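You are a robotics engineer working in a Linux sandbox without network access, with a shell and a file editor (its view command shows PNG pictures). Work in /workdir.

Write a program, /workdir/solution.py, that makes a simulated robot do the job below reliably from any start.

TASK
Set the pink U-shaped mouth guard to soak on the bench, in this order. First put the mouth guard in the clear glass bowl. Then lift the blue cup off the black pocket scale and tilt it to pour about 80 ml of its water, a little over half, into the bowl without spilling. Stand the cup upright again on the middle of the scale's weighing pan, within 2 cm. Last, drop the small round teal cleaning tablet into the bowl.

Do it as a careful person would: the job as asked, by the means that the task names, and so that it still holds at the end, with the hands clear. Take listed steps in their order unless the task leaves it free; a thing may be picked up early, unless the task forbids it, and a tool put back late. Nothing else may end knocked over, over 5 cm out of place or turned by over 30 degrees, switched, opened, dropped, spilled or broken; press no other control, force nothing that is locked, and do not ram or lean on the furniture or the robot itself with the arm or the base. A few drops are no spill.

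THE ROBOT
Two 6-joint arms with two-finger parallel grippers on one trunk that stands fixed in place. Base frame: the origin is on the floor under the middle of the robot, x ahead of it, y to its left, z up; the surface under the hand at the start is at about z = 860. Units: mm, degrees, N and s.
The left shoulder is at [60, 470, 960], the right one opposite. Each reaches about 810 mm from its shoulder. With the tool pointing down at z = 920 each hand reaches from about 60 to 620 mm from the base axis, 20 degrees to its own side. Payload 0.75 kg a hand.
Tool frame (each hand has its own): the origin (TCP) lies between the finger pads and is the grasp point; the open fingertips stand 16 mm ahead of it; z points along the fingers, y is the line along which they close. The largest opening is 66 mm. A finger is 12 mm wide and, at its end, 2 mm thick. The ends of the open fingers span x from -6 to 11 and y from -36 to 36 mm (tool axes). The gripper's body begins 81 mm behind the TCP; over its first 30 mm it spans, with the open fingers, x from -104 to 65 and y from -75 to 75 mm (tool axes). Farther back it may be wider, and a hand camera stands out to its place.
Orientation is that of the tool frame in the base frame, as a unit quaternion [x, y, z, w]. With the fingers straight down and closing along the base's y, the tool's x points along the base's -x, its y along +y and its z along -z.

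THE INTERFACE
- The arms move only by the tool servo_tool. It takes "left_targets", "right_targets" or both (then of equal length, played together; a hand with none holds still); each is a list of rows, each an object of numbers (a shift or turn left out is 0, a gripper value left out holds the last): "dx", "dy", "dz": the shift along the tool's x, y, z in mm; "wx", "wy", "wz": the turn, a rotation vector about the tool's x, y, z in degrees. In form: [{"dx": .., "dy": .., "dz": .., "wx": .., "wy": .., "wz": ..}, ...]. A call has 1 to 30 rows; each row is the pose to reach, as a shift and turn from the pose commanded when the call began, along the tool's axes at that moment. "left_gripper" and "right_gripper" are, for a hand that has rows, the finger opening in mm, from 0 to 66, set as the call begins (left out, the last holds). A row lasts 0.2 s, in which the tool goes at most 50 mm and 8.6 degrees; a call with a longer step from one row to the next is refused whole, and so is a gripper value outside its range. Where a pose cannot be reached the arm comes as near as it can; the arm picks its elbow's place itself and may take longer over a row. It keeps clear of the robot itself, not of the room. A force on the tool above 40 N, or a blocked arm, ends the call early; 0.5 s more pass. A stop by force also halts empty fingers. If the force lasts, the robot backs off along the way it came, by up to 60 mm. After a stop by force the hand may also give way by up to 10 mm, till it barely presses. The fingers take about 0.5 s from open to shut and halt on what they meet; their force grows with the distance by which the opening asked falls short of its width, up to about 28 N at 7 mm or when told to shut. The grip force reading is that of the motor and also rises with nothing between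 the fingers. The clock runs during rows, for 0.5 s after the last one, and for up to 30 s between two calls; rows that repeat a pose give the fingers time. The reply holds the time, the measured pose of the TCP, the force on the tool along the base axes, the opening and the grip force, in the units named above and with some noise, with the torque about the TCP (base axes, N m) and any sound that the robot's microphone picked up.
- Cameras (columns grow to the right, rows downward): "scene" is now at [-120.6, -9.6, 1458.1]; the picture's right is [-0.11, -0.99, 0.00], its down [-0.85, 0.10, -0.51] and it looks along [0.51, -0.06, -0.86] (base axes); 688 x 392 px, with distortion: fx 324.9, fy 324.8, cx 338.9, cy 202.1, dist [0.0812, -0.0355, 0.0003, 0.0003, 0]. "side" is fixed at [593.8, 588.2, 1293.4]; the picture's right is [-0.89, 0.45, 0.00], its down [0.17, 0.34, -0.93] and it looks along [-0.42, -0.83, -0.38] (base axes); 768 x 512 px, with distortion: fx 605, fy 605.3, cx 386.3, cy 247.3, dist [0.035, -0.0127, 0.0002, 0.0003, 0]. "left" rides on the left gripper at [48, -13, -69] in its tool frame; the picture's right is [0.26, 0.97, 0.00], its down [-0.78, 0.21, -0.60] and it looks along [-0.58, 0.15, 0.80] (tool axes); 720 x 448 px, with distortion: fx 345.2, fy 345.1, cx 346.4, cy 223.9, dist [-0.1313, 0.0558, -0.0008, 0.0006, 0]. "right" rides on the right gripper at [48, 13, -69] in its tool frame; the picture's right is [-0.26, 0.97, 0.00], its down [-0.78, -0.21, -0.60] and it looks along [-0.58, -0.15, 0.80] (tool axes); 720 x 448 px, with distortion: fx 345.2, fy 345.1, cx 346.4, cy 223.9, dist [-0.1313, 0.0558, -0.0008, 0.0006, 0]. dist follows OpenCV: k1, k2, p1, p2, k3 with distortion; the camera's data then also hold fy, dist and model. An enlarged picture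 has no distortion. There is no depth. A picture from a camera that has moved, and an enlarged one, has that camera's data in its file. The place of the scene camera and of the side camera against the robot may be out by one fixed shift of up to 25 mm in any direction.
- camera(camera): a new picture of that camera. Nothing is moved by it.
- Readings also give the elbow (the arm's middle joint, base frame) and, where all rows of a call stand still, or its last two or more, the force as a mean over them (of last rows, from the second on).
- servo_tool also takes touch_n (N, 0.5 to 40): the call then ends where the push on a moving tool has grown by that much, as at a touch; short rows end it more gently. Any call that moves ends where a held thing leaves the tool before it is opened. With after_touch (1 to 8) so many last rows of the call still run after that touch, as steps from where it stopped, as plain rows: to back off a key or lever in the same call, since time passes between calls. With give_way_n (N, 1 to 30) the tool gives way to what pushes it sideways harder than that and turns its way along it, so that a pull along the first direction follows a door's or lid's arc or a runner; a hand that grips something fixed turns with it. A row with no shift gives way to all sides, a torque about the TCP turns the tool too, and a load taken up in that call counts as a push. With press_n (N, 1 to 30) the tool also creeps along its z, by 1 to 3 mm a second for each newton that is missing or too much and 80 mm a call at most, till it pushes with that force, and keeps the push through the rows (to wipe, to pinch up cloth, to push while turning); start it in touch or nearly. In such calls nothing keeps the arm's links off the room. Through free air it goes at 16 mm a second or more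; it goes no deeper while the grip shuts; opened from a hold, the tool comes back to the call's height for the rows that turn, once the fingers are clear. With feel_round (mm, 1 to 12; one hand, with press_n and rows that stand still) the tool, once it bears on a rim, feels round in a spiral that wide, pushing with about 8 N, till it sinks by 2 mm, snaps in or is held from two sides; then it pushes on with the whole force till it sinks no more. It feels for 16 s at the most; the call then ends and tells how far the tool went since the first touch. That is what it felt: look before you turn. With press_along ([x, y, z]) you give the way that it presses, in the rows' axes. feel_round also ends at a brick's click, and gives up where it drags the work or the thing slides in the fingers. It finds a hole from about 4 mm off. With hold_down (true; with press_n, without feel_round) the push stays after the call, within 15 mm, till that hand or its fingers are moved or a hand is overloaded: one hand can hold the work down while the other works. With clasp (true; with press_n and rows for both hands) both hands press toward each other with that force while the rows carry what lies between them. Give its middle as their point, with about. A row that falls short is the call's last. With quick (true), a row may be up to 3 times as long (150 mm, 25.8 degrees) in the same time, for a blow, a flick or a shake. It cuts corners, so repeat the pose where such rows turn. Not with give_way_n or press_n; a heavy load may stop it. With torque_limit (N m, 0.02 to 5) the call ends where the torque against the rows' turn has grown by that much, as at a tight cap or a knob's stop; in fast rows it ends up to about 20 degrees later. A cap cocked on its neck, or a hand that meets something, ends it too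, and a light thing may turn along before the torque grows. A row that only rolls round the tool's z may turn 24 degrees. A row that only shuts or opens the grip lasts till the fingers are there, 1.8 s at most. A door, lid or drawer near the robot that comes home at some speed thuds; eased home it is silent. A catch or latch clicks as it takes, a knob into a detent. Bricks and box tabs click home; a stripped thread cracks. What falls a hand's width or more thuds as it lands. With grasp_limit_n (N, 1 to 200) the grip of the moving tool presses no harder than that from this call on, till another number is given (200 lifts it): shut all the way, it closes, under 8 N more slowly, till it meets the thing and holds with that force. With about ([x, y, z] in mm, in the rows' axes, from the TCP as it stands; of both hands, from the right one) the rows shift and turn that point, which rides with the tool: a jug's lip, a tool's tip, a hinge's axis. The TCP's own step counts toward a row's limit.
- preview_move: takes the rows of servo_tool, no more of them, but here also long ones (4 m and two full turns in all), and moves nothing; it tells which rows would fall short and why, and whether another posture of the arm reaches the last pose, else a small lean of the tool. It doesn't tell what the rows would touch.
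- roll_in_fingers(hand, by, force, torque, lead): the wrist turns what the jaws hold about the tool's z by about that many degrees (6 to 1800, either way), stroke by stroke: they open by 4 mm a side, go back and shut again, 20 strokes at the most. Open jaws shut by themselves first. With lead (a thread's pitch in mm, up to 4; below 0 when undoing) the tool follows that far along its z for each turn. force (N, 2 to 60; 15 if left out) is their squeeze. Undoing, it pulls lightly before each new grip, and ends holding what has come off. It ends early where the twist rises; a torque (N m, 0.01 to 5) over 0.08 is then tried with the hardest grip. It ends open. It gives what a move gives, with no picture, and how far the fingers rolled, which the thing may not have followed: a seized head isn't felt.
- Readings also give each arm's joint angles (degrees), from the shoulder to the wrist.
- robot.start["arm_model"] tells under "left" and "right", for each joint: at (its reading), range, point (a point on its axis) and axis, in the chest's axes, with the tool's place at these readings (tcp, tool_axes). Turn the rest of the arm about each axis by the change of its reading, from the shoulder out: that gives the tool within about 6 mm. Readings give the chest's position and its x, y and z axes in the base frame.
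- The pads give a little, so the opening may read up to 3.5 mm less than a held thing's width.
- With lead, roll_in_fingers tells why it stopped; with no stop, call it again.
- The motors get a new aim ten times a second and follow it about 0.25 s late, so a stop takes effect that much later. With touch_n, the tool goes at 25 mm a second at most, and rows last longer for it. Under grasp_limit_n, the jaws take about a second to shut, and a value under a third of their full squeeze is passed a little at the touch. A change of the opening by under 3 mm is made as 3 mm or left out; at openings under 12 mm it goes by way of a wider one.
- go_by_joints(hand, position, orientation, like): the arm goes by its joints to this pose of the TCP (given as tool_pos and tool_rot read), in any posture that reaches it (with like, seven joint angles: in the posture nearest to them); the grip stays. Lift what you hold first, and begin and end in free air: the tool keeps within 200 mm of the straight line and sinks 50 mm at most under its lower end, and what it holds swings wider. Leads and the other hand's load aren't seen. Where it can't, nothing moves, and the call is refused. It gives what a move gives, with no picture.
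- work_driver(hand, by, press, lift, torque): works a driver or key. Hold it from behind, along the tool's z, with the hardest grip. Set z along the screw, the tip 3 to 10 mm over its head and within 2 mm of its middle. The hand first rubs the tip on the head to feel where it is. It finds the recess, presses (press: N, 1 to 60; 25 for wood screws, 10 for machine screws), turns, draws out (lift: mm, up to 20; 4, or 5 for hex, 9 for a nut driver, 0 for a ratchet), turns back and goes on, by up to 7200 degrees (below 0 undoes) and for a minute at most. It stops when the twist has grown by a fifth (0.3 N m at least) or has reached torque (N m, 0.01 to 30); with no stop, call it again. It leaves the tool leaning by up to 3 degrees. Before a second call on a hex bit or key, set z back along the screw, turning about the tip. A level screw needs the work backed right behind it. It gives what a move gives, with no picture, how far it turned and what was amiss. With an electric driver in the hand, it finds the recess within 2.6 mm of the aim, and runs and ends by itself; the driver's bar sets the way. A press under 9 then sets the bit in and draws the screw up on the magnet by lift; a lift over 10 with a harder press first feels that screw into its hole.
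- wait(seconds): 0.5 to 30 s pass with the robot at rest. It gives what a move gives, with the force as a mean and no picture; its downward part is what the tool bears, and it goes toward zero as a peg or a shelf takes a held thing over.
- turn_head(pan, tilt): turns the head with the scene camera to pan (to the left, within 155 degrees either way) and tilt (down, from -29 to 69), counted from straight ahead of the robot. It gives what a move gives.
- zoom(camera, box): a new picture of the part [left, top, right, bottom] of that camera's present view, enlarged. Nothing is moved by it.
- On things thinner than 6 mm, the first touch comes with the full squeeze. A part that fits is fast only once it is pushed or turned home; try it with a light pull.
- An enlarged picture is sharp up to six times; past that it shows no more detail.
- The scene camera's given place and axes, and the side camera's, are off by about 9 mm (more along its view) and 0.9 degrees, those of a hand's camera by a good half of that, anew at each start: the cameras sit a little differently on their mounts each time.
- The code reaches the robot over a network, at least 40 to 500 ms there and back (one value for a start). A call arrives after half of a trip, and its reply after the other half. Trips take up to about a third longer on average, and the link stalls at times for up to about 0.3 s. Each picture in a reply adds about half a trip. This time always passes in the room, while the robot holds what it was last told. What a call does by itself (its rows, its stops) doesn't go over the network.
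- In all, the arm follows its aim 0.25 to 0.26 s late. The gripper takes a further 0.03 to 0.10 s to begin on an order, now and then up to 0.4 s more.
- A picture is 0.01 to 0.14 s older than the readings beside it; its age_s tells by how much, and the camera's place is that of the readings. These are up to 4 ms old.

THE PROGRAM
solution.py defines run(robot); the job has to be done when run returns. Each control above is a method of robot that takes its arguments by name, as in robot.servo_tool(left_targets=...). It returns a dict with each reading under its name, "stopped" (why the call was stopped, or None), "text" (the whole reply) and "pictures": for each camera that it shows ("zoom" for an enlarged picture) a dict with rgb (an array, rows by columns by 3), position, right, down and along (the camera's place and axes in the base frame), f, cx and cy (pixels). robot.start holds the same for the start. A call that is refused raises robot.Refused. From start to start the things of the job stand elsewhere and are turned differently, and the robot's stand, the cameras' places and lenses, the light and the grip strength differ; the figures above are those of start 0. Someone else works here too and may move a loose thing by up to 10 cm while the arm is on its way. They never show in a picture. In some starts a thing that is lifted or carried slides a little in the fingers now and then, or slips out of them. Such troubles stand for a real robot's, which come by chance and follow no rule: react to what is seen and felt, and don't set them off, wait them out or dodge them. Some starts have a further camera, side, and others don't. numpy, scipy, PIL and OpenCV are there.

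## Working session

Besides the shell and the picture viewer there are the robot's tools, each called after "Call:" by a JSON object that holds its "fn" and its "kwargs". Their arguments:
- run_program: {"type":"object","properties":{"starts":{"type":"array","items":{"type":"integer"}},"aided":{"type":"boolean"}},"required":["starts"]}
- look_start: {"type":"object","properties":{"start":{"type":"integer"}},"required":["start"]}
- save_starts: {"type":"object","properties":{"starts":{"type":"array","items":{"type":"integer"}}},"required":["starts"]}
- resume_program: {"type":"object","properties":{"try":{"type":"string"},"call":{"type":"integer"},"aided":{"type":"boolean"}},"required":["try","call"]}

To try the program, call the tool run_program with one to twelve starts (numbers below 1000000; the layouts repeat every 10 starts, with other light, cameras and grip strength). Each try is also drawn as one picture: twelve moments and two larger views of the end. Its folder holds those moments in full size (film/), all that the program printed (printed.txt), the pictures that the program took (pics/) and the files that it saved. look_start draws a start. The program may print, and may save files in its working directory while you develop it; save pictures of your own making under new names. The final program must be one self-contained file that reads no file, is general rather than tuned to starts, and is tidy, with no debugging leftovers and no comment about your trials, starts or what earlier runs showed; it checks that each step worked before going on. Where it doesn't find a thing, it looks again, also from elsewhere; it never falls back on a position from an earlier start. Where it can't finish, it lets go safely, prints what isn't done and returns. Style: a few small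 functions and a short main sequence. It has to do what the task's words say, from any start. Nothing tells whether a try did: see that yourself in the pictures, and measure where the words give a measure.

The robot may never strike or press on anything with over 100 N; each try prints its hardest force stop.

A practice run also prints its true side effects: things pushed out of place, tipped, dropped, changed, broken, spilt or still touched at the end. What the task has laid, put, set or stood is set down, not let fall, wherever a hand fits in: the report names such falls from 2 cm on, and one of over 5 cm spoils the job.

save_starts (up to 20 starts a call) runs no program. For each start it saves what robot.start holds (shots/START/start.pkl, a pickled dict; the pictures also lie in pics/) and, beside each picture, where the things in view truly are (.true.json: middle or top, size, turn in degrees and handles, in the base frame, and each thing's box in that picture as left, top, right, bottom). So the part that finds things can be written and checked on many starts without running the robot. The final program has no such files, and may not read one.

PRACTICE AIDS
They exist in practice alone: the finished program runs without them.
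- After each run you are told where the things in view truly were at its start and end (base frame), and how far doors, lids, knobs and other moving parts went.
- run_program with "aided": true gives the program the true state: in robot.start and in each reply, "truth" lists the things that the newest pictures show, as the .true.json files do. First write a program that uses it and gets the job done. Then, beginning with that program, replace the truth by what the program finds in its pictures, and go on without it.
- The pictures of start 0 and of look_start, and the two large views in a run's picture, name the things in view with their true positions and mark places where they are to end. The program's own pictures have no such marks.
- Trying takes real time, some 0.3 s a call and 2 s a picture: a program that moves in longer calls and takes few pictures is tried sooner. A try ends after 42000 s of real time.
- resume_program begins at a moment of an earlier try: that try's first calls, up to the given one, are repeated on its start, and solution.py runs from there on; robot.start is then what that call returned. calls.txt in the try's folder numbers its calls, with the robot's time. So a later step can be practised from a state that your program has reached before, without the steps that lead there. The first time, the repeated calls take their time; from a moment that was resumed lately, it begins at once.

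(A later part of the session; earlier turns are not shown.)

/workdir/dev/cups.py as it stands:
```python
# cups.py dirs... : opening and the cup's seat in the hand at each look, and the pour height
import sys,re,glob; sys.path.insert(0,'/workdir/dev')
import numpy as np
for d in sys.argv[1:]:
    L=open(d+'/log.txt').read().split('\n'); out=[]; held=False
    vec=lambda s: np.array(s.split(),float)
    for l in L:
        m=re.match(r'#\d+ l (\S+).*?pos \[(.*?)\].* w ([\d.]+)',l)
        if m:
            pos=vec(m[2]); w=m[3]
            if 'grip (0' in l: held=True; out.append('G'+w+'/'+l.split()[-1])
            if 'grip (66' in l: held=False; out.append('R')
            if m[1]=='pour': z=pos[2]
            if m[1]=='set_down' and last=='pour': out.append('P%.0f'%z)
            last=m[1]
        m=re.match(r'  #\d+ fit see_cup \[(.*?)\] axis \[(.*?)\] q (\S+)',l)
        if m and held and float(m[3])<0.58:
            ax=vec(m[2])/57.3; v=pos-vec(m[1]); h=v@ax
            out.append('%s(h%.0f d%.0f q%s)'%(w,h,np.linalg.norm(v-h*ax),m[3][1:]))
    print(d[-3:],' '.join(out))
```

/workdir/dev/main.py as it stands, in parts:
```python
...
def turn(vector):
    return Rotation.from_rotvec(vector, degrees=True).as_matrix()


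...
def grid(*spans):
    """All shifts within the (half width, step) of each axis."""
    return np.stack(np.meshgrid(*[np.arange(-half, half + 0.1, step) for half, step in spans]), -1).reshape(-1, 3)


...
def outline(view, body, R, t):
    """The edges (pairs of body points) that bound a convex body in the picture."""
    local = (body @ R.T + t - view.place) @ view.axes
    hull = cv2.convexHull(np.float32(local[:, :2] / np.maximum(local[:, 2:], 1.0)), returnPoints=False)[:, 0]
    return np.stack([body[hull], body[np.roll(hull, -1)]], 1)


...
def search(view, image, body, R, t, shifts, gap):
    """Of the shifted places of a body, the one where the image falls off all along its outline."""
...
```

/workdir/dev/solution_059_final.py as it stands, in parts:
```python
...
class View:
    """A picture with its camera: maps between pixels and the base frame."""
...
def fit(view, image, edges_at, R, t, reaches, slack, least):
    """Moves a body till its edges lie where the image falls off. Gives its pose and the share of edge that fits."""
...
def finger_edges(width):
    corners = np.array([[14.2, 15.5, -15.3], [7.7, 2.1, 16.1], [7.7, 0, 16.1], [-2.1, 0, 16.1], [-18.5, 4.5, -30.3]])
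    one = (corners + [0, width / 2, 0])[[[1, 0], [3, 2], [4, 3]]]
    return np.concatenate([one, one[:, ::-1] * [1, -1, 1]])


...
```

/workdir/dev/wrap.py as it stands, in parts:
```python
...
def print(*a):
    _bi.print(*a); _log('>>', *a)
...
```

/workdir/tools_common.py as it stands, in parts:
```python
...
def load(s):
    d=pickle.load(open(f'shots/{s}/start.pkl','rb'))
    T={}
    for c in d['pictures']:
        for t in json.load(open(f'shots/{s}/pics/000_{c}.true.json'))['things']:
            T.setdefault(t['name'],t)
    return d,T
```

View /workdir/runs/059_start647/film.png

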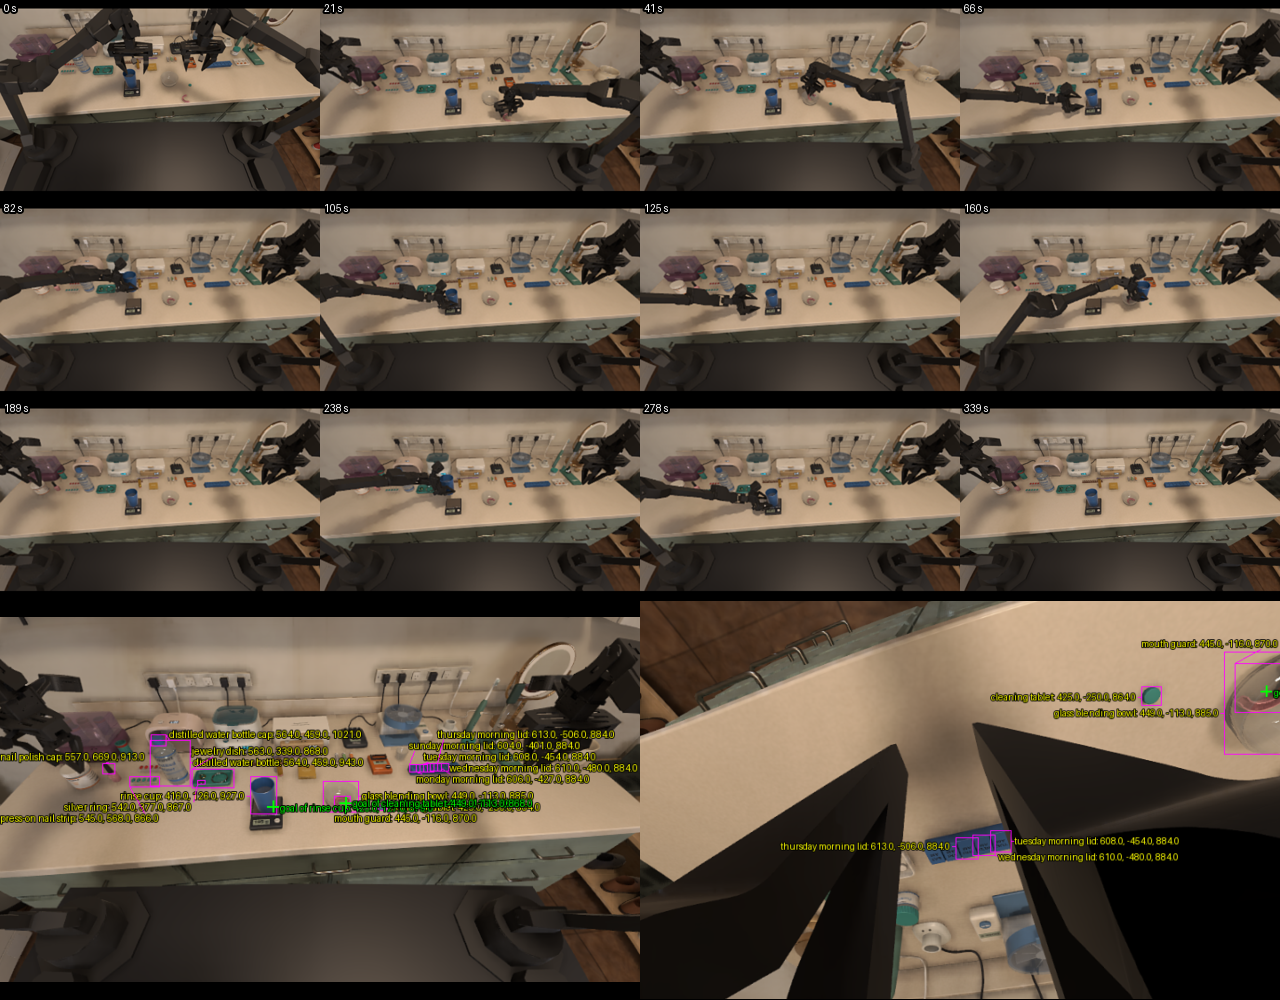

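Call:
{"fn": "run_program", "kwargs": {"starts": [647,643,649], "aided": true}}

```text
start 647: the program ran to its end; ended at 184 s after 167 calls; force stops 0; side effects: none; picture: runs/060_start647/film.png
truly, at the start (base frame, mm): mouth guard middle [314.0, -203.0, 865.0], turned -169.0 degrees; glass blending bowl middle [450.0, -113.0, 885.0], turned 129.0 degrees; rinse cup middle [420.0, 127.0, 927.0], turned -85.0 degrees; pocket scale pan top [420.0, 127.0, 879.0], turned -85.0 degrees; cleaning tablet middle [425.0, -250.0, 864.0], turned 18.0 degrees; tare button middle [358.0, 88.0, 879.0], slid to -0.0 (shut 0.0, open 3.0); pocket scale middle [400.0, 125.0, 869.0], turned -85.0 degrees; lipstick cap middle [592.0, 100.0, 910.0], turned -85.0 degrees; lipstick middle [592.0, 100.0, 893.0], turned -85.0 degrees; bronzer compact lid middle [600.0, 1.0, 872.0], turned to -0.0 degrees (shut 0.0, open 120.0); bronzer compact middle [600.0, 1.0, 864.0], turned -85.0 degrees; battery test button middle [612.0, -306.0, 883.0], slid to -0.0 (shut 0.0, open 3.0); battery tester middle [642.0, -282.0, 877.0], turned -85.0 degrees; sunday morning lid middle [604.0, -401.0, 884.0], turned to -0.0 degrees (shut 0.0, open 110.0); battery contact spring middle [669.0, -254.0, 887.0], slid to -0.0 (shut 0.0, open 3.0)
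truly, at the end (base frame, mm): mouth guard middle [434.0, -124.0, 878.0], turned 179.0 degrees; glass blending bowl middle [449.0, -113.0, 885.0], turned 129.0 degrees; rinse cup middle [416.0, 125.0, 927.0], turned -85.0 degrees; pocket scale pan top [420.0, 127.0, 879.0], turned -85.0 degrees; cleaning tablet middle [429.0, -111.0, 869.0], turned -149.0 degrees; distilled water bottle cap middle [564.0, 459.0, 1021.0], turned -85.0 degrees; distilled water bottle middle [564.0, 459.0, 943.0], turned -85.0 degrees; silver ring middle [542.0, 377.0, 867.0], turned -85.0 degrees; press-on nail strip middle [545.0, 568.0, 866.0], turned -85.0 degrees; nail polish cap middle [557.0, 669.0, 913.0], turned -85.0 degrees; tuesday morning lid middle [608.0, -454.0, 884.0], turned to -0.0 degrees (shut 0.0, open 110.0); monday morning lid middle [606.0, -427.0, 884.0], turned to -0.0 degrees (shut 0.0, open 110.0); wednesday morning lid middle [610.0, -480.0, 884.0], turned to -0.0 degrees (shut 0.0, open 110.0); jewelry dish middle [563.0, 339.0, 868.0], turned -85.0 degrees; sunday morning lid middle [604.0, -401.0, 884.0], turned to -0.0 degrees (shut 0.0, open 110.0); thursday morning lid middle [613.0, -506.0, 884.0], turned to -0.0 degrees (shut 0.0, open 110.0)
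truly, parts that move: tare button slides from 0 (shut) to 3 (open) mm: -0 at the start, -0 to -0 on the way, -0 at the end; bronzer compact lid turns from 0 (shut) to 120 (open) degrees: -0 at the start, -0 to -0 on the way, -0 at the end; battery test button slides from 0 (shut) to 3 (open) mm: -0 at the start, -0 to -0 on the way, -0 at the end; sunday morning lid turns from 0 (shut) to 110 (open) degrees: -0 at the start, -0 to -0 on the way, -0 at the end; battery contact spring slides from 0 (shut) to 3 (open) mm: -0 at the start, -0 to -0 on the way, -0 at the end; tuesday morning lid turns from 0 (shut) to 110 (open) degrees: -0 at the start, -0 to -0 on the way, -0 at the end; monday morning lid turns from 0 (shut) to 110 (open) degrees: -0 at the start, -0 to -0 on the way, -0 at the end; wednesday morning lid turns from 0 (shut) to 110 (open) degrees: -0 at the start, -0 to -0 on the way, -0 at the end
Poured 87 g; the cup stands 4 mm off the middle.
Done.

start 643: the program ran to its end; ended at 227 s after 167 calls; force stops 0; side effects: none; picture: runs/060_start643/film.png
truly, at the start (base frame, mm): mouth guard middle [353.0, -203.0, 865.0], turned 67.0 degrees; glass blending bowl middle [356.0, -58.0, 885.0], turned -16.0 degrees; rinse cup middle [373.0, 105.0, 927.0], turned -90.0 degrees; pocket scale pan top [373.0, 105.0, 879.0], turned -90.0 degrees; cleaning tablet middle [325.0, -291.0, 864.0], turned 6.0 degrees; tare button middle [309.0, 71.0, 879.0], slid to -0.0 (shut 0.0, open 3.0); pocket scale middle [353.0, 105.0, 869.0], turned -90.0 degrees; lipstick cap middle [543.0, 66.0, 910.0], turned -90.0 degrees; lipstick middle [543.0, 66.0, 893.0], turned -90.0 degrees; bronzer compact lid middle [543.0, -34.0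, 872.0], turned to -0.0 degrees (shut 0.0, open 120.0); battery test button middle [531.0, -341.0, 883.0], slid to -0.0 (shut 0.0, open 3.0); bronzer compact middle [543.0, -34.0, 864.0], turned -90.0 degrees; battery tester middle [563.0, -319.0, 877.0], turned -90.0 degrees; battery contact spring middle [592.0, -293.0, 887.0], slid to -0.0 (shut 0.0, open 3.0); bangle middle [532.0, 284.0, 867.0], turned -90.0 degrees; aa battery middle [623.0, -162.0, 866.0], turned -90.0 degrees
truly, at the end (base frame, mm): mouth guard middle [346.0, -64.0, 877.0], turned -108.0 degrees; glass blending bowl middle [353.0, -61.0, 885.0], turned -16.0 degrees; rinse cup middle [370.0, 105.0, 927.0], turned -90.0 degrees; pocket scale pan top [373.0, 105.0, 879.0], turned -90.0 degrees; cleaning tablet middle [359.0, -69.0, 869.0], turned -70.0 degrees; distilled water bottle cap middle [542.0, 426.0, 1021.0], turned -90.0 degrees; distilled water bottle middle [542.0, 426.0, 943.0], turned -90.0 degrees; monday morning lid middle [516.0, -462.0, 884.0], turned to -0.0 degrees (shut 0.0, open 110.0); tuesday morning lid middle [516.0, -488.0, 884.0], turned to -0.0 degrees (shut 0.0, open 110.0); sunday morning lid middle [516.0, -435.0, 884.0], turned to -0.0 degrees (shut 0.0, open 110.0); wednesday morning lid middle [516.0, -514.0, 884.0], turned to -0.0 degrees (shut 0.0, open 110.0); thursday morning lid middle [516.0, -541.0, 884.0], turned to -0.0 degrees (shut 0.0, open 110.0); friday morning lid middle [516.0, -567.0, 884.0], turned to -0.0 degrees (shut 0.0, open 110.0); morning pill organizer middle [518.0, -514.0, 871.0], turned -90.0 degrees; saturday morning lid middle [516.0, -594.0, 884.0], turned to -0.0 degrees (shut 0.0, open 110.0); press-on nail strip middle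 [532.0, 536.0, 866.0], turned -90.0 degrees
truly, parts that move: tare button slides from 0 (shut) to 3 (open) mm: -0 at the start, -0 to -0 on the way, -0 at the end; bronzer compact lid turns from 0 (shut) to 120 (open) degrees: -0 at the start, -0 to -0 on the way, -0 at the end; battery test button slides from 0 (shut) to 3 (open) mm: -0 at the start, -0 to -0 on the way, -0 at the end; battery contact spring slides from 0 (shut) to 3 (open) mm: -0 at the start, -0 to -0 on the way, -0 at the end; monday morning lid turns from 0 (shut) to 110 (open) degrees: -0 at the start, -0 to -0 on the way, -0 at the end; tuesday morning lid turns from 0 (shut) to 110 (open) degrees: -0 at the start, -0 to -0 on the way, -0 at the end; sunday morning lid turns from 0 (shut) to 110 (open) degrees: -0 at the start, -0 to -0 on the way, -0 at the end; wednesday morning lid turns from 0 (shut) to 110 (open) degrees: -0 at the start, -0 to -0 on the way, -0 at the end
Poured 79 g; the cup stands 2 mm off the middle.
Done.

start 649: the program ran to its end; ended at 215 s after 189 calls; force stops 0; side effects: none; picture: runs/060_start649/film.png
truly, at the start (base frame, mm): mouth guard middle [334.0, -33.0, 865.0], turned 71.0 degrees; glass blending bowl middle [516.0, -41.0, 885.0], turned 119.0 degrees; rinse cup middle [398.0, 219.0, 927.0], turned -85.0 degrees; pocket scale pan top [398.0, 219.0, 879.0], turned -85.0 degrees; cleaning tablet middle [399.0, -223.0, 864.0], turned -132.0 degrees; tare button middle [337.0, 180.0, 879.0], slid to -0.0 (shut 0.0, open 3.0); pocket scale middle [378.0, 217.0, 869.0], turned -85.0 degrees; lipstick cap middle [570.0, 193.0, 910.0], turned -85.0 degrees; lipstick middle [570.0, 193.0, 893.0], turned -85.0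 degrees; bronzer compact lid middle [578.0, 93.0, 872.0], turned to -0.0 degrees (shut 0.0, open 120.0); bronzer compact middle [578.0, 93.0, 864.0], turned -85.0 degrees; battery test button middle [591.0, -214.0, 883.0], slid to -0.0 (shut 0.0, open 3.0); bangle middle [543.0, 409.0, 867.0], turned -85.0 degrees; jewelry dish middle [541.0, 431.0, 868.0], turned -85.0 degrees; comb middle [640.0, 259.0, 862.0], turned 5.0 degrees; battery tester middle [621.0, -189.0, 877.0], turned -85.0 degrees
truly, at the end (base frame, mm): mouth guard middle [520.0, -50.0, 877.0], turned 177.0 degrees; glass blending bowl middle [516.0, -41.0, 885.0], turned 119.0 degrees; rinse cup middle [398.0, 220.0, 927.0], turned -91.0 degrees; pocket scale pan top [398.0, 219.0, 879.0], turned -85.0 degrees; cleaning tablet middle [534.0, -24.0, 869.0], turned 149.0 degrees; distilled water bottle cap middle [541.0, 552.0, 1021.0], turned -85.0 degrees; distilled water bottle middle [541.0, 552.0, 943.0], turned -85.0 degrees; silver ring middle [520.0, 470.0, 867.0], turned -85.0 degrees; jewelry dish middle [541.0, 431.0, 868.0], turned -85.0 degrees; gold ring middle [550.0, 472.0, 866.0], turned -85.0 degrees; bangle middle [543.0, 409.0, 867.0], turned -85.0 degrees; pocket scale middle [378.0, 217.0, 869.0], turned -85.0 degrees; friday morning lid middle [594.0, -440.0, 884.0], turned to -0.0 degrees (shut 0.0, open 110.0); saturday morning lid middle [596.0, -466.0, 884.0], turned to -0.0 degrees (shut 0.0, open 110.0); thursday morning lid middle [592.0, -414.0, 884.0], turned to -0.0 degrees (shut 0.0, open 110.0); tare button middle [337.0, 180.0, 879.0], slid to -0.0 (shut 0.0, open 3.0)
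truly, parts that move: tare button slides from 0 (shut) to 3 (open) mm: -0 at the start, -0 to -0 on the way, -0 at the end; bronzer compact lid turns from 0 (shut) to 120 (open) degrees: -0 at the start, -0 to -0 on the way, -0 at the end; battery test button slides from 0 (shut) to 3 (open) mm: -0 at the start, -0 to -0 on the way, -0 at the end; friday morning lid turns from 0 (shut) to 110 (open) degrees: -0 at the start, -0 to -0 on the way, -0 at the end; saturday morning lid turns from 0 (shut) to 110 (open) degrees: -0 at the start, -0 to -0 on the way, -0 at the end; thursday morning lid turns from 0 (shut) to 110 (open) degrees: -0 at the start, -0 to -0 on the way, -0 at the end; top middle bench drawer slides from 0 (shut) to 359 (open) mm: 0 at the start, 0 to 0 on the way, 0 at the end; sunday morning lid turns from 0 (shut) to 110 (open) degrees: -0 at the start, -0 to -0 on the way, -0 at the end
Trouble in putting the mouth guard in the bowl: the mouth guard is not to be seen.
Trouble in putting the mouth guard in the bowl: the mouth guard is not to be seen.
Poured 76 g; the cup stands 2 mm off the middle.
Done.
```

```bash
cd /workdir/runs; python3 ../dev/cups.py 060_start647 060_start643 060_start649; ls 059_start647/pics | grep left.png | tr '\n' ' '; echo; grep -n camera 059_start647/calls.txt | awk '{print $1,$2}' | tr '\n' ';'; echo; cat 059_start647/pics/$(ls 059_start647/pics | grep left.json | sed -n 8p)
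```

```text
647 G57.5/15.8 57.5(h23 d17 q.36) 57.5(h33 d15 q.33) 57.5(h25 d17 q.40) 57.5(h24 d16 q.40) P944 57.5(h24 d17 q.38) R
643 G57.6/16.3 57.6(h27 d18 q.47) 57.6(h27 d18 q.43) 57.6(h28 d18 q.40) 57.4(h28 d18 q.41) P936 57.4(h28 d20 q.41) R
649 G56.8/16.4 56.8(h24 d16 q.35) 56.8(h24 d15 q.31) 55.9(h27 d18 q.39) 55.9(h26 d7 q.56) 55.9(h25 d18 q.38) P939 55.2(h26 d21 q.33) R
000_left.png 068_left.png 072_left.png 074_left.png 076_left.png 078_left.png 081_left.png 092_left.png 096_left.png 099_left.png 105_left.png 134_left.png 138_left.png 140_left.png 142_left.png 144_left.png 146_left.png 157_left.png 161_left.png 167_left.png 169_left.png 176_left.png 203_left.png 207_left.png 209_left.png 211_left.png 213_left.png 215_left.png 225_left.png 229_left.png 235_left.png 237_left.png 244_left.png 270_left.png 273_left.png 275_left.png 277_left.png 279_left.png 282_left.png 291_left.png 296_left.png 301_left.png 303_left.png 310_left.png 
4:4 8.4;16:16 15.0;18:18 17.5;20:20 19.4;22:22 20.7;24:24 21.8;31:31 34.6;33:33 36.2;35:35 37.3;59:59 63.0;62:62 66.9;64:64 67.8;66:66 69.2;68:68 70.3;70:70 71.4;79:79 83.6;83:83 86.8;85:85 88.0;91:91 93.2;115:115 122.7;118:118 126.2;120:120 127.8;122:122 129.1;124:124 130.2;126:126 131.4;135:135 143.6;139:139 146.7;144:144 154.4;146:146 155.6;152:152 166.2;176:176 195.8;179:179 199.2;181:181 200.8;183:183 202.1;185:185 203.3;187:187 204.4;196:196 216.6;200:200 219.8;205:205 227.4;207:207 228.6;213:213 239.3;237:237 269.8;240:240 273.3;242:242 274.8;244:244 276.1;246:246 277.2;248:248 278.4;257:257 291.0;261:261 294.1;266:266 301.7;268:268 302.9;274:274 313.7;
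{"position": [384.0, 174.1, 1022.5], "right": [0.8113, 0.5384, -0.2279], "down": [0.1919, 0.123, 0.9737], "along": [0.5523, -0.8337, -0.0035], "f": 345.2, "cx": 346.4, "cy": 223.9, "fy": 345.1, "dist": [-0.1313, 0.0558, -0.0008, 0.0006, 0], "model": "radial", "age_s": 0.022}
```

```bash
cd /workdir/runs; python3 - <<'P'
from PIL import Image, ImageDraw
names='092 096 099 105 157 161 167 169 225 229 235 237 291 296 301 303'.split()
W,H=400,249
m=Image.new('RGB',(W*4,H*4))
for i,n in enumerate(names):
    im=Image.open('059_start647/pics/%s_left.png'%n).resize((W,H)); ImageDraw.Draw(im).text((3,3),n,fill=(255,255,0)); m.paste(im,(i%4*W,i//4*H))
m.save('/tmp/m.png')
P
```

```text
(no output)
```

View /tmp/m.png

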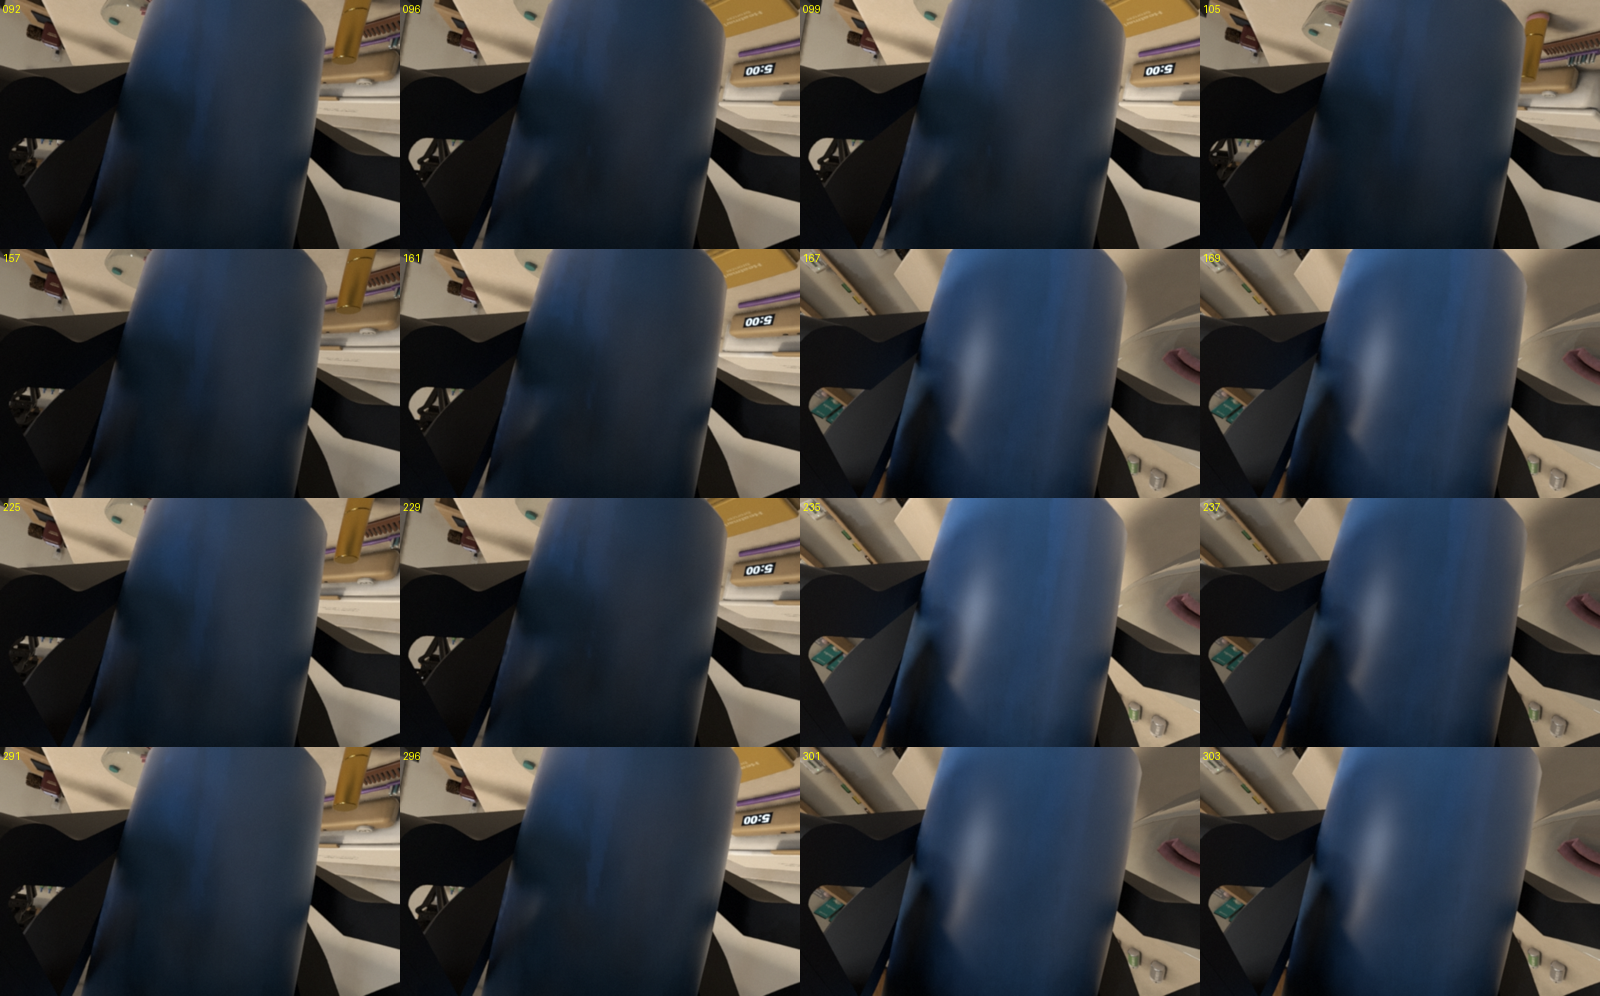

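```bash
cd /workdir; cat > dev/inhand.py <<'P'
# collects in-hand pictures from runs (camera frame), and evaluates look variants
import sys,glob,json,os,pickle; sys.path.insert(0,'/workdir')
import numpy as np, cv2
from PIL import Image
import importlib.util
spec=importlib.util.spec_from_file_location('S','/workdir/dev/solution_059_final.py'); S=importlib.util.module_from_spec(spec); spec.loader.exec_module(S)
np.set_printoptions(precision=1,suppress=True,linewidth=200)
def view_of(png):
    j=json.load(open(png[:-4]+'.json')); j['rgb']=np.array(Image.open(png).convert('RGB')); return S.View(j)
def mount_of(d):
    v=view_of(d+'/pics/000_left.png')
    # nominal mount
    A=S.Rotation.from_matrix(np.column_stack([[0.26,0.97,0],[-0.78,0.21,-0.6],[-0.58,0.15,0.8]])).as_matrix(); p=np.array([48,-13,-69.])
    v.axes,v.place=A,p
    R,t,q=S.fit(v,-v.rgb.mean(2),lambda *_:S.finger_edges(65.9),np.eye(3),np.zeros(3),(12,8,4,2,1,0.5),(0.35,0.35,0.35,6,6,6),4)
    return R.T@A,R.T@(p-t)
def held(d):
    out=[]
    for png in sorted(glob.glob(d+'/pics/*_left.png')):
        rgb=np.array(Image.open(png).convert('RGB')).astype(float)
        out.append((png,((rgb[...,2]+8)/(rgb[...,0]+8)>1.2).mean()))
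    return out
if __name__=='__main__':
    for d in sorted(glob.glob('/workdir/runs/05[6-9]*')+glob.glob('/workdir/runs/060*')):
        print(d[-12:],' '.join('%s:%.2f'%(p[-12:-9],b) for p,b in held(d)[5:]))
P
python3 dev/inhand.py
```

```text
056_start203 082:0.17 085:0.19 096:0.42 100:0.42 106:0.45 116:0.45 123:0.48
056_start204 080:0.19 083:0.22 094:0.39 098:0.39 104:0.39 114:0.39 121:0.41
056_start425 078:0.17 081:0.20 092:0.38 096:0.37 102:0.37 112:0.37 119:0.38
056_start426 082:0.16 085:0.20 096:0.36 101:0.36 107:0.37 116:0.37 123:0.41
056_start428 078:0.19 081:0.22 092:0.42 096:0.42 102:0.42 112:0.42 119:0.40
056_start429 079:0.16 082:0.20 093:0.40 098:0.39 104:0.43 113:0.43 120:0.44
057_start425 146:0.11 148:0.14 150:0.17 152:0.20 163:0.38 167:0.38 173:0.37 182:0.37 189:0.39
058_start530 078:0.19 081:0.23 092:0.43 097:0.43 103:0.46 112:0.46 119:0.43
058_start531 079:0.22 082:0.26 093:0.54 097:0.54 103:0.58 113:0.58 120:0.54
058_start532 081:0.26 083:0.30 094:0.63 099:0.63 105:0.63 114:0.63 121:0.63
058_start533 078:0.12 080:0.13 092:0.34 096:0.34 102:0.33 112:0.33 119:0.34
058_start534 085:0.18 088:0.22 099:0.45 103:0.44 109:0.43 119:0.43 127:0.45
058_start535 079:0.21 082:0.23 093:0.47 097:0.47 103:0.46 113:0.46 120:0.47
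058_start536 082:0.21 085:0.25 096:0.49 101:0.49 107:0.53 116:0.52 123:0.53
058_start537 078:0.17 081:0.21 092:0.44 096:0.43 102:0.43 112:0.43 119:0.43
058_start538 083:0.23 085:0.27 097:0.48 101:0.49 107:0.51 117:0.51 124:0.46
058_start539 083:0.24 085:0.28 097:0.56 101:0.55 107:0.55 117:0.55 124:0.56
059_start640 078:0.16 081:0.20 092:0.41 097:0.37 103:0.43 112:0.43 119:0.41
059_start641 081:0.22 083:0.25 095:0.47 099:0.47 105:0.48 115:0.49 122:0.48
059_start642 083:0.19 085:0.23 097:0.44 101:0.44 107:0.45 117:0.44 124:0.44
059_start643 082:0.15 085:0.17 096:0.36 100:0.35 106:0.35 116:0.35 123:0.35
059_start644 081:0.16 084:0.20 095:0.37 099:0.37 105:0.36 115:0.36 122:0.37
059_start645 079:0.25 081:0.28 093:0.61 097:0.62 103:0.60 113:0.60 120:0.61
059_start646 079:0.17 082:0.20 093:0.38 098:0.38 104:0.38 113:0.37 120:0.38
059_start647 078:0.21 081:0.26 092:0.51 096:0.51 099:0.51 105:0.51 134:0.08 138:0.09 140:0.12 142:0.16 144:0.21 146:0.25 157:0.51 161:0.51 167:0.51 169:0.51 176:0.51 203:0.08 207:0.09 209:0.12 211:0.16 213:0.20 215:0.26 225:0.51 229:0.51 235:0.51 237:0.51 244:0.51 270:0.07 273:0.09 275:0.12 277:0.16 279:0.21 282:0.26 291:0.51 296:0.54 301:0.54 303:0.54 310:0.54
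059_start648 083:0.18 085:0.22 097:0.39 101:0.40 107:0.40 117:0.40 124:0.39
059_start649 104:0.16 107:0.19 117:0.39 122:0.38 128:0.38 137:0.38 144:0.39
060_start643 082:0.15 085:0.18 096:0.39 100:0.38 106:0.37 116:0.37 123:0.40
060_start647 078:0.20 081:0.26 092:0.51 096:0.51 102:0.51 112:0.50 119:0.50
060_start649 104:0.15 107:0.19 118:0.39 122:0.38 128:0.40 137:0.40 145:0.43
```

```bash
cd /workdir; cat > dev/inhand2.py <<'P'
import sys; sys.path.insert(0,'/workdir/dev')
from inhand import *
data=[]
for d in sorted(glob.glob('/workdir/runs/05[6-9]*')+glob.glob('/workdir/runs/060*')):
    A,p=mount_of(d); seq=[]
    for png,b in held(d)+[(None,0)]:
        if b>0.31: seq.append(png)
        elif seq: data.append((d,A,p,seq)); seq=[]
pickle.dump(data,open('/tmp/inhand.pkl','wb')); print(len(data))
P
python3 dev/inhand2.py; cat > dev/inhand3.py <<'P'
import sys; sys.path.insert(0,'/workdir/dev')
from inhand import *
from multiprocessing import Pool
data=pickle.load(open('/tmp/inhand.pkl','rb'))
AX=S.Rotation.from_euler('ZYZ',[0,125,0],degrees=True).as_matrix()
def old(v): return (v.rgb[...,2]-v.rgb[...,0])/40
def logr(v,k=8): return np.log((v.rgb[...,2]+k)/(v.rgb[...,0]+k))
IM=dict(old=old,log8=lambda v:logr(v)*2,log30=lambda v:logr(v,30)*3,
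  clip=lambda v:np.maximum(old(v),-0.75), log30c=lambda v:np.maximum(logr(v,30)*3,-0.6))
def see(v,img,R,t,reach=9,rise=12):
    t=S.search(v,img,S.CUP,R,t,S.grid((reach,3),(reach,3),(rise,4)),3)
    return S.fit(v,img,lambda *p:S.outline(v,S.CUP,*p),R,t,(8,5,3,2,1),(3,3,3,20,20,0.3+rise),0.035)
def one(a):
    (d,A,p,seq),name=a; R,t=np.eye(3),-np.array([17,0,25.]); out=[]
    for png in seq:
        v=view_of(png); v.axes,v.place=AX@A,AX@p
        R,t,q=SEE[name](v,R,t); h=-t@R[:,2]; out.append((h,np.linalg.norm(t+h*R[:,2]),*(R[:2,2]*57.3),q,R,t))
    return out
SEE={k:(lambda v,R,t,f=f:see(v,np.float32(f(v)),R,t)) for k,f in IM.items()}
def report(names,verbose=False):
    with Pool(4) as P:
        for name in names:
            res=P.map(one,[(x,name) for x in data]); pickle.dump(res,open('/tmp/res_%s.pkl'%name,'wb'))
            rng=np.array([np.ptp(np.array([o[:4] for o in r]),axis=0) for r in res]); q=np.array([o[4] for r in res for o in r])
            print(name,'median range',np.median(rng,0),'mean',rng.mean(0),'max',rng.max(0),'q min/med %.2f %.2f'%(q.min(),np.median(q)))
            if verbose:
                for x,r in zip(data,res): print('  ',x[0][-12:],' '.join('h%.0f,d%.0f,%.0f,%.0f,q%.0f'%(*o[:4],o[4]*100) for o in r))
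if __name__=='__main__': report(sys.argv[2:],sys.argv[1]=='v')
P
python3 dev/inhand3.py v old; python3 dev/inhand3.py q log8 log30 clip log30c
```

```text
Traceback (most recent call last):
  File "/workdir/dev/inhand2.py", line 5, in <module>
    A,p=mount_of(d); seq=[]
        ~~~~~~~~^^^
  File "/workdir/dev/inhand.py", line 11, in mount_of
    v=view_of(d+'/pics/000_left.png')
  File "/workdir/dev/inhand.py", line 9, in view_of
    j=json.load(open(png[:-4]+'.json')); j['rgb']=np.array(Image.open(png).convert('RGB')); return S.View(j)
                ~~~~^^^^^^^^^^^^^^^^^^
FileNotFoundError: [Errno 2] No such file or directory: '/workdir/runs/057_start425/pics/000_left.json'
Traceback (most recent call last):
  File "/workdir/dev/inhand3.py", line 4, in <module>
    data=pickle.load(open('/tmp/inhand.pkl','rb'))
                     ~~~~^^^^^^^^^^^^^^^^^^^^^^^^
FileNotFoundError: [Errno 2] No such file or directory: '/tmp/inhand.pkl'
Traceback (most recent call last):
  File "/workdir/dev/inhand3.py", line 4, in <module>
    data=pickle.load(open('/tmp/inhand.pkl','rb'))
                     ~~~~^^^^^^^^^^^^^^^^^^^^^^^^
FileNotFoundError: [Errno 2] No such file or directory: '/tmp/inhand.pkl'
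```

```bash
cd /workdir; sed -i 's/05\[6-9\]/05[689]/' dev/inhand2.py; python3 dev/inhand2.py; export OMP_NUM_THREADS=1; python3 dev/inhand3.py v old; python3 dev/inhand3.py q log8 log30 clip log30c
```

```text
32
old median range [0.7 0.4 1.3 0.3] mean [3.  1.4 1.8 0.4] max [24.4  6.1  6.7  1.6] q min/med 0.27 0.37
   056_start203 h26,d18,2,-0,q38 h26,d18,2,-0,q39 h28,d21,4,-0,q35 h29,d20,5,-0,q35 h29,d22,6,-0,q38
   056_start204 h25,d15,-1,-0,q34 h25,d15,-1,-0,q38 h26,d14,1,-1,q40 h26,d14,1,-1,q38 h26,d17,1,-2,q32
   056_start425 h25,d16,1,-1,q47 h25,d16,1,-1,q46 h25,d16,1,-1,q49 h25,d16,1,-1,q46 h25,d16,1,-1,q49
   056_start426 h27,d15,2,-1,q38 h27,d14,0,-1,q42 h28,d17,3,-0,q43 h29,d17,4,-1,q44 h31,d20,7,-0,q41
   056_start428 h24,d15,0,-1,q38 h24,d15,0,-1,q40 h24,d15,1,-1,q39 h23,d15,1,-1,q40 h20,d17,2,-1,q35
   056_start429 h27,d18,5,-0,q42 h27,d18,4,-0,q40 h31,d22,8,-0,q42 h31,d22,8,-0,q41 h31,d22,8,-0,q40
   058_start530 h26,d15,1,-1,q36 h26,d15,0,-0,q38 h26,d15,1,-0,q38 h26,d15,1,-0,q38 h26,d15,1,-1,q35
   058_start531 h23,d16,-0,-1,q28 h23,d16,-0,-1,q29 h24,d16,-0,-1,q31 h24,d16,-0,-1,q29 h23,d16,-1,-1,q28
   058_start532 h26,d16,0,-1,q33 h25,d16,0,-1,q30 h37,d15,1,-1,q29 h49,d13,2,-1,q27 h36,d15,1,-0,q29
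   058_start533 h20,d16,-1,-1,q34 h19,d16,-1,-0,q37 h19,d16,-1,-0,q40 h19,d16,-1,-0,q39 h19,d16,-1,-0,q34
   058_start534 h25,d15,-0,-0,q38 h25,d15,-0,-0,q37 h25,d15,0,-1,q42 h25,d15,0,-1,q39 h25,d15,-1,-0,q38
   058_start535 h24,d16,1,-1,q39 h24,d16,1,-1,q39 h24,d16,1,-1,q39 h24,d16,2,-1,q40 h24,d16,1,-1,q39
   058_start536 h25,d16,1,-1,q31 h25,d16,1,-1,q32 h27,d18,4,-1,q33 h27,d17,3,-0,q30 h35,d19,5,-0,q28
   058_start537 h26,d16,1,-1,q37 h26,d16,1,-1,q36 h27,d16,1,-1,q42 h27,d16,1,-1,q39 h26,d16,1,-1,q38
   058_start538 h22,d14,-1,-1,q32 h21,d14,-2,-1,q34 h22,d14,-0,-1,q32 h22,d14,0,-1,q33 h19,d15,-1,-1,q32
   058_start539 h22,d16,0,-1,q30 h22,d16,-0,-1,q27 h22,d16,0,-1,q31 h22,d16,0,-1,q31 h22,d16,0,-1,q30
   059_start640 h24,d15,1,-1,q29 h24,d15,1,-1,q34 h23,d15,1,-1,q41 h24,d15,1,-1,q38 h24,d15,1,-1,q32
   059_start641 h26,d15,1,-1,q28 h26,d15,2,-1,q30 h26,d15,1,-1,q35 h26,d15,2,-1,q35 h26,d16,2,-1,q28
   059_start642 h26,d15,1,-1,q37 h26,d15,-0,-1,q40 h26,d15,1,-1,q38 h26,d15,1,-1,q40 h26,d15,1,-1,q38
   059_start643 h24,d16,0,-1,q44 h24,d16,0,-1,q44 h24,d16,1,-1,q42 h25,d16,1,-1,q39 h24,d16,0,-1,q46
   059_start644 h26,d15,1,-1,q37 h26,d15,1,-1,q42 h26,d15,1,-1,q43 h26,d15,1,-1,q46 h26,d15,0,-0,q39
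   059_start645 h37,d15,1,-1,q33 h23,d17,1,-1,q35 h23,d17,1,-1,q32 h23,d17,1,-1,q31 h23,d17,1,-1,q35
   059_start646 h25,d15,0,-1,q31 h25,d15,0,-1,q40 h26,d15,2,-1,q39 h26,d15,2,-1,q39 h26,d15,2,-1,q36
   059_start647 h24,d16,1,-1,q33 h24,d16,1,-1,q35 h24,d16,1,-1,q34 h24,d16,1,-1,q38
   059_start647 h23,d17,1,-1,q34 h23,d17,1,-1,q32 h24,d17,2,-1,q36 h24,d17,2,-1,q37 h24,d17,2,-1,q35
   059_start647 h24,d17,1,-1,q32 h24,d17,0,-1,q35 h24,d17,2,-1,q39 h24,d17,1,-1,q37 h24,d17,1,-1,q31
   059_start647 h24,d16,1,-1,q35 h35,d19,4,-0,q30 h27,d20,5,-0,q35 h23,d20,5,-0,q35 h27,d20,4,-0,q32
   059_start648 h23,d14,-0,-1,q32 h23,d14,-1,-1,q34 h23,d14,0,-1,q42 h23,d14,0,-1,q41 h23,d14,-0,-1,q32
   059_start649 h24,d16,1,-1,q35 h24,d15,-1,-1,q30 h24,d16,1,-1,q38 h24,d15,1,-1,q36 h24,d15,1,-1,q32
   060_start643 h27,d18,3,-0,q45 h27,d18,3,-0,q41 h28,d18,3,-1,q41 h28,d18,3,-1,q41 h28,d19,4,-1,q39
   060_start647 h24,d16,1,-1,q36 h24,d16,1,-1,q34 h24,d16,1,-1,q40 h24,d16,1,-1,q37 h24,d16,1,-1,q36
   060_start649 h24,d15,1,-1,q35 h24,d15,-1,-1,q32 h25,d17,3,-1,q39 h25,d17,3,-1,q39 h26,d21,5,0,q33
log8 median range [1.1 1.2 1.5 0.4] mean [5.6 1.9 2.1 0.5] max [34.1  5.9  7.5  1.6] q min/med 0.24 0.35
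log30 median range [1.6 1.2 2.2 0.5] mean [3.7 1.7 2.5 0.6] max [25.5  6.5  6.5  1.8] q min/med 0.25 0.35
clip median range [1.  0.5 1.4 0.3] mean [2.6 1.4 2.1 0.4] max [14.7  6.1  6.5  1.8] q min/med 0.25 0.36
log30c median range [1.9 1.1 2.5 0.7] mean [5.  1.9 2.7 0.7] max [29.2  6.5  6.4  1.8] q min/med 0.25 0.34
```

```bash
cd /workdir; export OMP_NUM_THREADS=1; cat > dev/inhand4.py <<'P'
import sys; sys.path.insert(0,'/workdir/dev')
from inhand3 import *
def best(v,R,t,f=old,hs=(-6,0,6)):
    img=np.float32(f(v))
    return max((see(v,img,R,t+h*R[:,2],9,2) for h in hs),key=lambda o:o[2])
V=dict(old=SEE['old'],r2=lambda v,R,t:see(v,old(v),R,t,9,2),r4=lambda v,R,t:see(v,old(v),R,t,9,4),r2n=lambda v,R,t:see(v,old(v),R,t,0,2),r2s=lambda v,R,t:see(v,old(v),R,t,3,2),best=best)
def trial(a):
    (d,A,p,seq),name,seed=a; rs=np.random.RandomState(seed)
    R,t=S.turn(rs.randn(3)*[1,1.5,0]),-np.array([17,0,25.])+rs.randn(3)*[2,1.5,3]; out=[]
    for png in seq:
        v=view_of(png); v.axes,v.place=AX@A,AX@p
        R,t,q=V[name](v,R,t); h=-t@R[:,2]; out.append((h,np.linalg.norm(t+h*R[:,2]),*(R[:2,2]*57.3),q))
    return np.array(out)
if __name__=='__main__':
  with Pool(4) as P:
    allr={n:[P.map(trial,[(x,n,s*100+i) for s in range(6)]) for i,x in enumerate(data)] for n in V}
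  ref=[np.median(np.array(allr['best'][i]+allr['r2'][i]),0) for i in range(len(data))]
  for n in V:
    e=np.concatenate([abs(np.array(allr[n][i])-ref[i]).reshape(-1,5) for i in range(len(data))])
    print(n,len(e),'h>4: %d h>8: %d h>12: %d'%tuple((e[:,0]>k).sum() for k in (4,8,12)),'max',e.max(0),'p99',np.percentile(e,99,0))
P
time python3 dev/inhand4.py
```

```text
old 954 h>4: 40 h>8: 34 h>12: 19 max [34.7  3.8  3.6  1.2  0.1] p99 [17.7  2.1  1.4  0.6  0. ]
r2 954 h>4: 27 h>8: 17 h>12: 4 max [15.9  7.7  4.1  0.9  0.2] p99 [8.9 1.2 1.5 0.4 0.1]
r4 954 h>4: 7 h>8: 6 h>12: 5 max [13.8  1.8  3.6  1.2  0.1] p99 [2.5 0.5 1.3 0.5 0. ]
r2n 954 h>4: 50 h>8: 29 h>12: 11 max [15.5  5.   4.6  1.3  0.2] p99 [12.3  2.1  2.7  0.8  0.1]
r2s 954 h>4: 24 h>8: 14 h>12: 5 max [15.7  2.5  4.2  0.9  0.1] p99 [8.9 1.1 1.6 0.5 0.1]
best 954 h>4: 1 h>8: 0 h>12: 0 max [7.5 0.9 1.8 0.8 0.1] p99 [1.8 0.5 1.3 0.4 0. ]
real	1m58.891s
user	3m47.572s
sys	0m2.844s
```

```bash
cd /workdir; export OMP_NUM_THREADS=1; sed -i 's/^V=.*/V=dict(r2=lambda v,R,t:see(v,old(v),R,t,9,4),best=best,best5=lambda v,R,t:best(v,R,t,hs=(-12,-6,0,6,12)),best4=lambda v,R,t:best(v,R,t,hs=(-9,-3,3,9)))/' dev/inhand4.py; python3 dev/inhand4.py; sed -n 1,62p runs/060_start649/log.txt | cut -c1-150
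```

```text
r2 954 h>4: 7 h>8: 6 h>12: 5 max [13.6  1.7  3.6  1.2  0.1] p99 [2.5 0.5 1.1 0.4 0. ]
best 954 h>4: 1 h>8: 0 h>12: 0 max [7.5 0.9 1.7 0.8 0.1] p99 [1.5 0.4 1.  0.4 0. ]
best5 954 h>4: 4 h>8: 2 h>12: 2 max [15.4  2.   1.7  0.8  0.1] p99 [1.9 1.  1.1 0.4 0. ]
best4 954 h>4: 13 h>8: 6 h>12: 1 max [22.   2.4  2.3  0.8  0.1] p99 [4.2 1.  1.  0.4 0. ]
  #0 fit __init__ [ 311.3  176.3 1119.5] axis [ -0.6   0.9 -57.3] q 1.00
  #0 fit __init__ [ 264.5  -97.5 1115.1] axis [ -0.6  -0.6 -57.3] q 1.00
      true g [334. -33. 865.] tilt 0 #1
      true b [516. -41. 885.] tilt 0 #1
      true c [398. 219. 927.] tilt 0 #1
      true p [398. 219. 879.] tilt  #1
      true t [ 399. -223.  864.] tilt 0 #1
#1 l park pos [ 304.1  469.5 1146.2] att [90.  0.] lag [-4.   0.5  3.7] w 66.0 F [12. -1.  7.]
#2 r park pos [ 301.5 -470.6 1143.8] att [90.  0.] lag [-1.4  0.6  6.1] w 66.0 F [ 4.  0. -5.]
  #5 patch scale' [335.6 220. ] [24.1 52.6] [ 799.  -121.3] [26.4 50.5]
  #6 patch scale' [335.5 218.7] [21.7 51.6]
  grams 195
  #8 fit see_cup [400.2 210.1 884.4] axis [-0.9  0.4 57.3] q 0.95
  #9 fit see_bowl [523.5 -51.  860.1] axis [-0.1  0.  57.3] q 0.91
  #10 fit see_bowl [523.  -51.7 860.3] axis [-0.3  0.1 57.3] q 0.79
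  #12 sees_in the mouth guard False
  #13 patch mouth  [344.8 -46.6] [44.7 56.6]
  #14 patch mouth  [344.7 -47.1] [46.  57.4]
#15 r pinch pos [ 349.   -84.2 1017.7] att [ 90.  -16.2] lag [ 0.7  3.2 -2.7] w 40.0 F [-13. -17.  -8.]
  #16 patch mouth  [346.2 -38.5] [28.4 55.9]
#17 r pinch pos [349.4 -49.8 957.5] att [90.   6.2] lag [-2.   3.3 -5.2] w 40.0 F [ -6. -10.  -0.]
  #18 patch mouth 
>> Trouble in putting the mouth guard in the bowl: the mouth guard is not to be seen.
#19 r clear pos [ 333.5  -72.5 1044.9] att [90.   6.2] lag [-1.1 -2.  15.1] w 40.0 F [-1.  0. -8.]
#20 r park pos [ 302.3 -469.5 1143.1] att [90.  0.] lag [-2.2 -0.5  6.8] w 40.0 F [ 2.  1. -9.]
  #21 fit see_bowl [523.4 -51.  860.1] axis [-0.1  0.  57.3] q 0.96
  #22 fit see_bowl [523.1 -51.7 860.3] axis [-0.3  0.1 57.3] q 0.80
  #24 sees_in the mouth guard False
  #25 patch mouth  [344.8 -46.7] [44.7 56.3]
  #26 patch mouth  [344.7 -47.1] [46.1 57.2]
#27 r pinch pos [ 368.8  -83.7 1019.6] att [ 90.  -16.4] lag [ 1.   2.7 -4.6] w 40.0 F [-14. -18.  -9.]
  #28 patch mouth 
>> Trouble in putting the mouth guard in the bowl: the mouth guard is not to be seen.
#29 r clear pos [ 352.2 -102.1 1049.6] att [ 90.  -16.4] lag [-2.1 -5.  10.4] w 40.0 F [14. 19.  6.]
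#30 r park pos [ 303.9 -470.7 1142.9] att [90.  0.] lag [-3.8  0.7  7. ] w 40.0 F [ 2.  1. -9.]
  #31 fit see_bowl [523.5 -51.2 860.1] axis [-0.1  0.  57.3] q 0.91
  #32 fit see_bowl [523.  -51.7 860.3] axis [-0.3  0.1 57.3] q 0.78
  #34 sees_in the mouth guard False
  #35 patch mouth  [344.6 -46.7] [44.3 56.6]
  #36 patch mouth  [344.7 -47.1] [46.  57.2]
#37 r pinch pos [ 336.4  -69.6 1017.8] att [ 90.  -16.3] lag [-0.7  2.8 -2.8] w 40.0 F [-11. -18.  -8.]
  #38 patch mouth  [345.5 -30.7] [38.5 55.8]
#39 r pinch pos [348.9 -39.1 955.1] att [ 90.  -15.7] lag [-0.   3.1 -2.9] w 40.0 F [-12. -20.  -2.]
  #40 patch mouth  [342.5 -33.5] [34.8 55.4]
#41 r pinch pos [355.  -29.6 928.2] att [ 90.  -15.7] lag [-0.6 -1.6 -8.1] w 40.0 F [2. 4. 6.]
  #42 patch mouth  [342.5 -34.4] [31.9 50.9]
#43 r pinch pos [352.6 -33.9 899.4] att [ 90.  -15.7] lag [-0.4 -1.8 -6.5] w 40.0 F [2. 4. 6.]
  #44 patch mouth  [338.1 -37.2] [32.  55.8]
#45 r pinch pos [351.3 -35.9 891.7] att [ 90.  -15.7] lag [-1.  -1.2 -5.2] w 40.0 F [4. 6. 4.]
  #46 patch mouth  [337.3 -37.3] [32.2 55.8]
   STOPPED stopped in row 14 (right hand): the force on the tool changed by as much as was asked; the commanded pose now 
#47 r pinch pos [351.5 -35.1 873.2] att [ 89.1 -15.6] lag [0. 0. 0.] w 39.8 F [ 9. 14.  6.]
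      true g [338. -37. 866.] tilt 4 #48
#49 r grip (0, 15) pos [351.7 -35.3 873.4] w 13.1 sq 14.8
      true g [337. -39. 979.] tilt 5 #50
#50 r pinch pos [351.  -34.6 985.4] att [ 89.1 -15.6] lag [ 0.5 -0.5 12.8] w 12.9 F [-5. -6. -8.]
      true g [ 498.  -96. 1028.] tilt 19 #52
#52 r let_go_in_bowl pos [ 502.7  -82.5 1043.6] att [ 69.1 -90. ] lag [ 2.5  1.2 -5.1] w 12.9 F [-21. -18.  -8.]
  #53 fit see_bowl [523.2 -38.9 858. ] axis [-2.   1.  57.3] q 0.47
      true g [510. -70. 994.] tilt 22 #54
#54 r let_go_in_bowl pos [ 513.9  -56.5 1010. ] att [ 66.8 -90. ] lag [ -1.9   1.3 -11.3] w 12.9 F [4. 3. 7.]
  #55 fit see_bowl [520.1 -37.9 859.3] axis [-0.1  0.6 57.3] q 0.29
```

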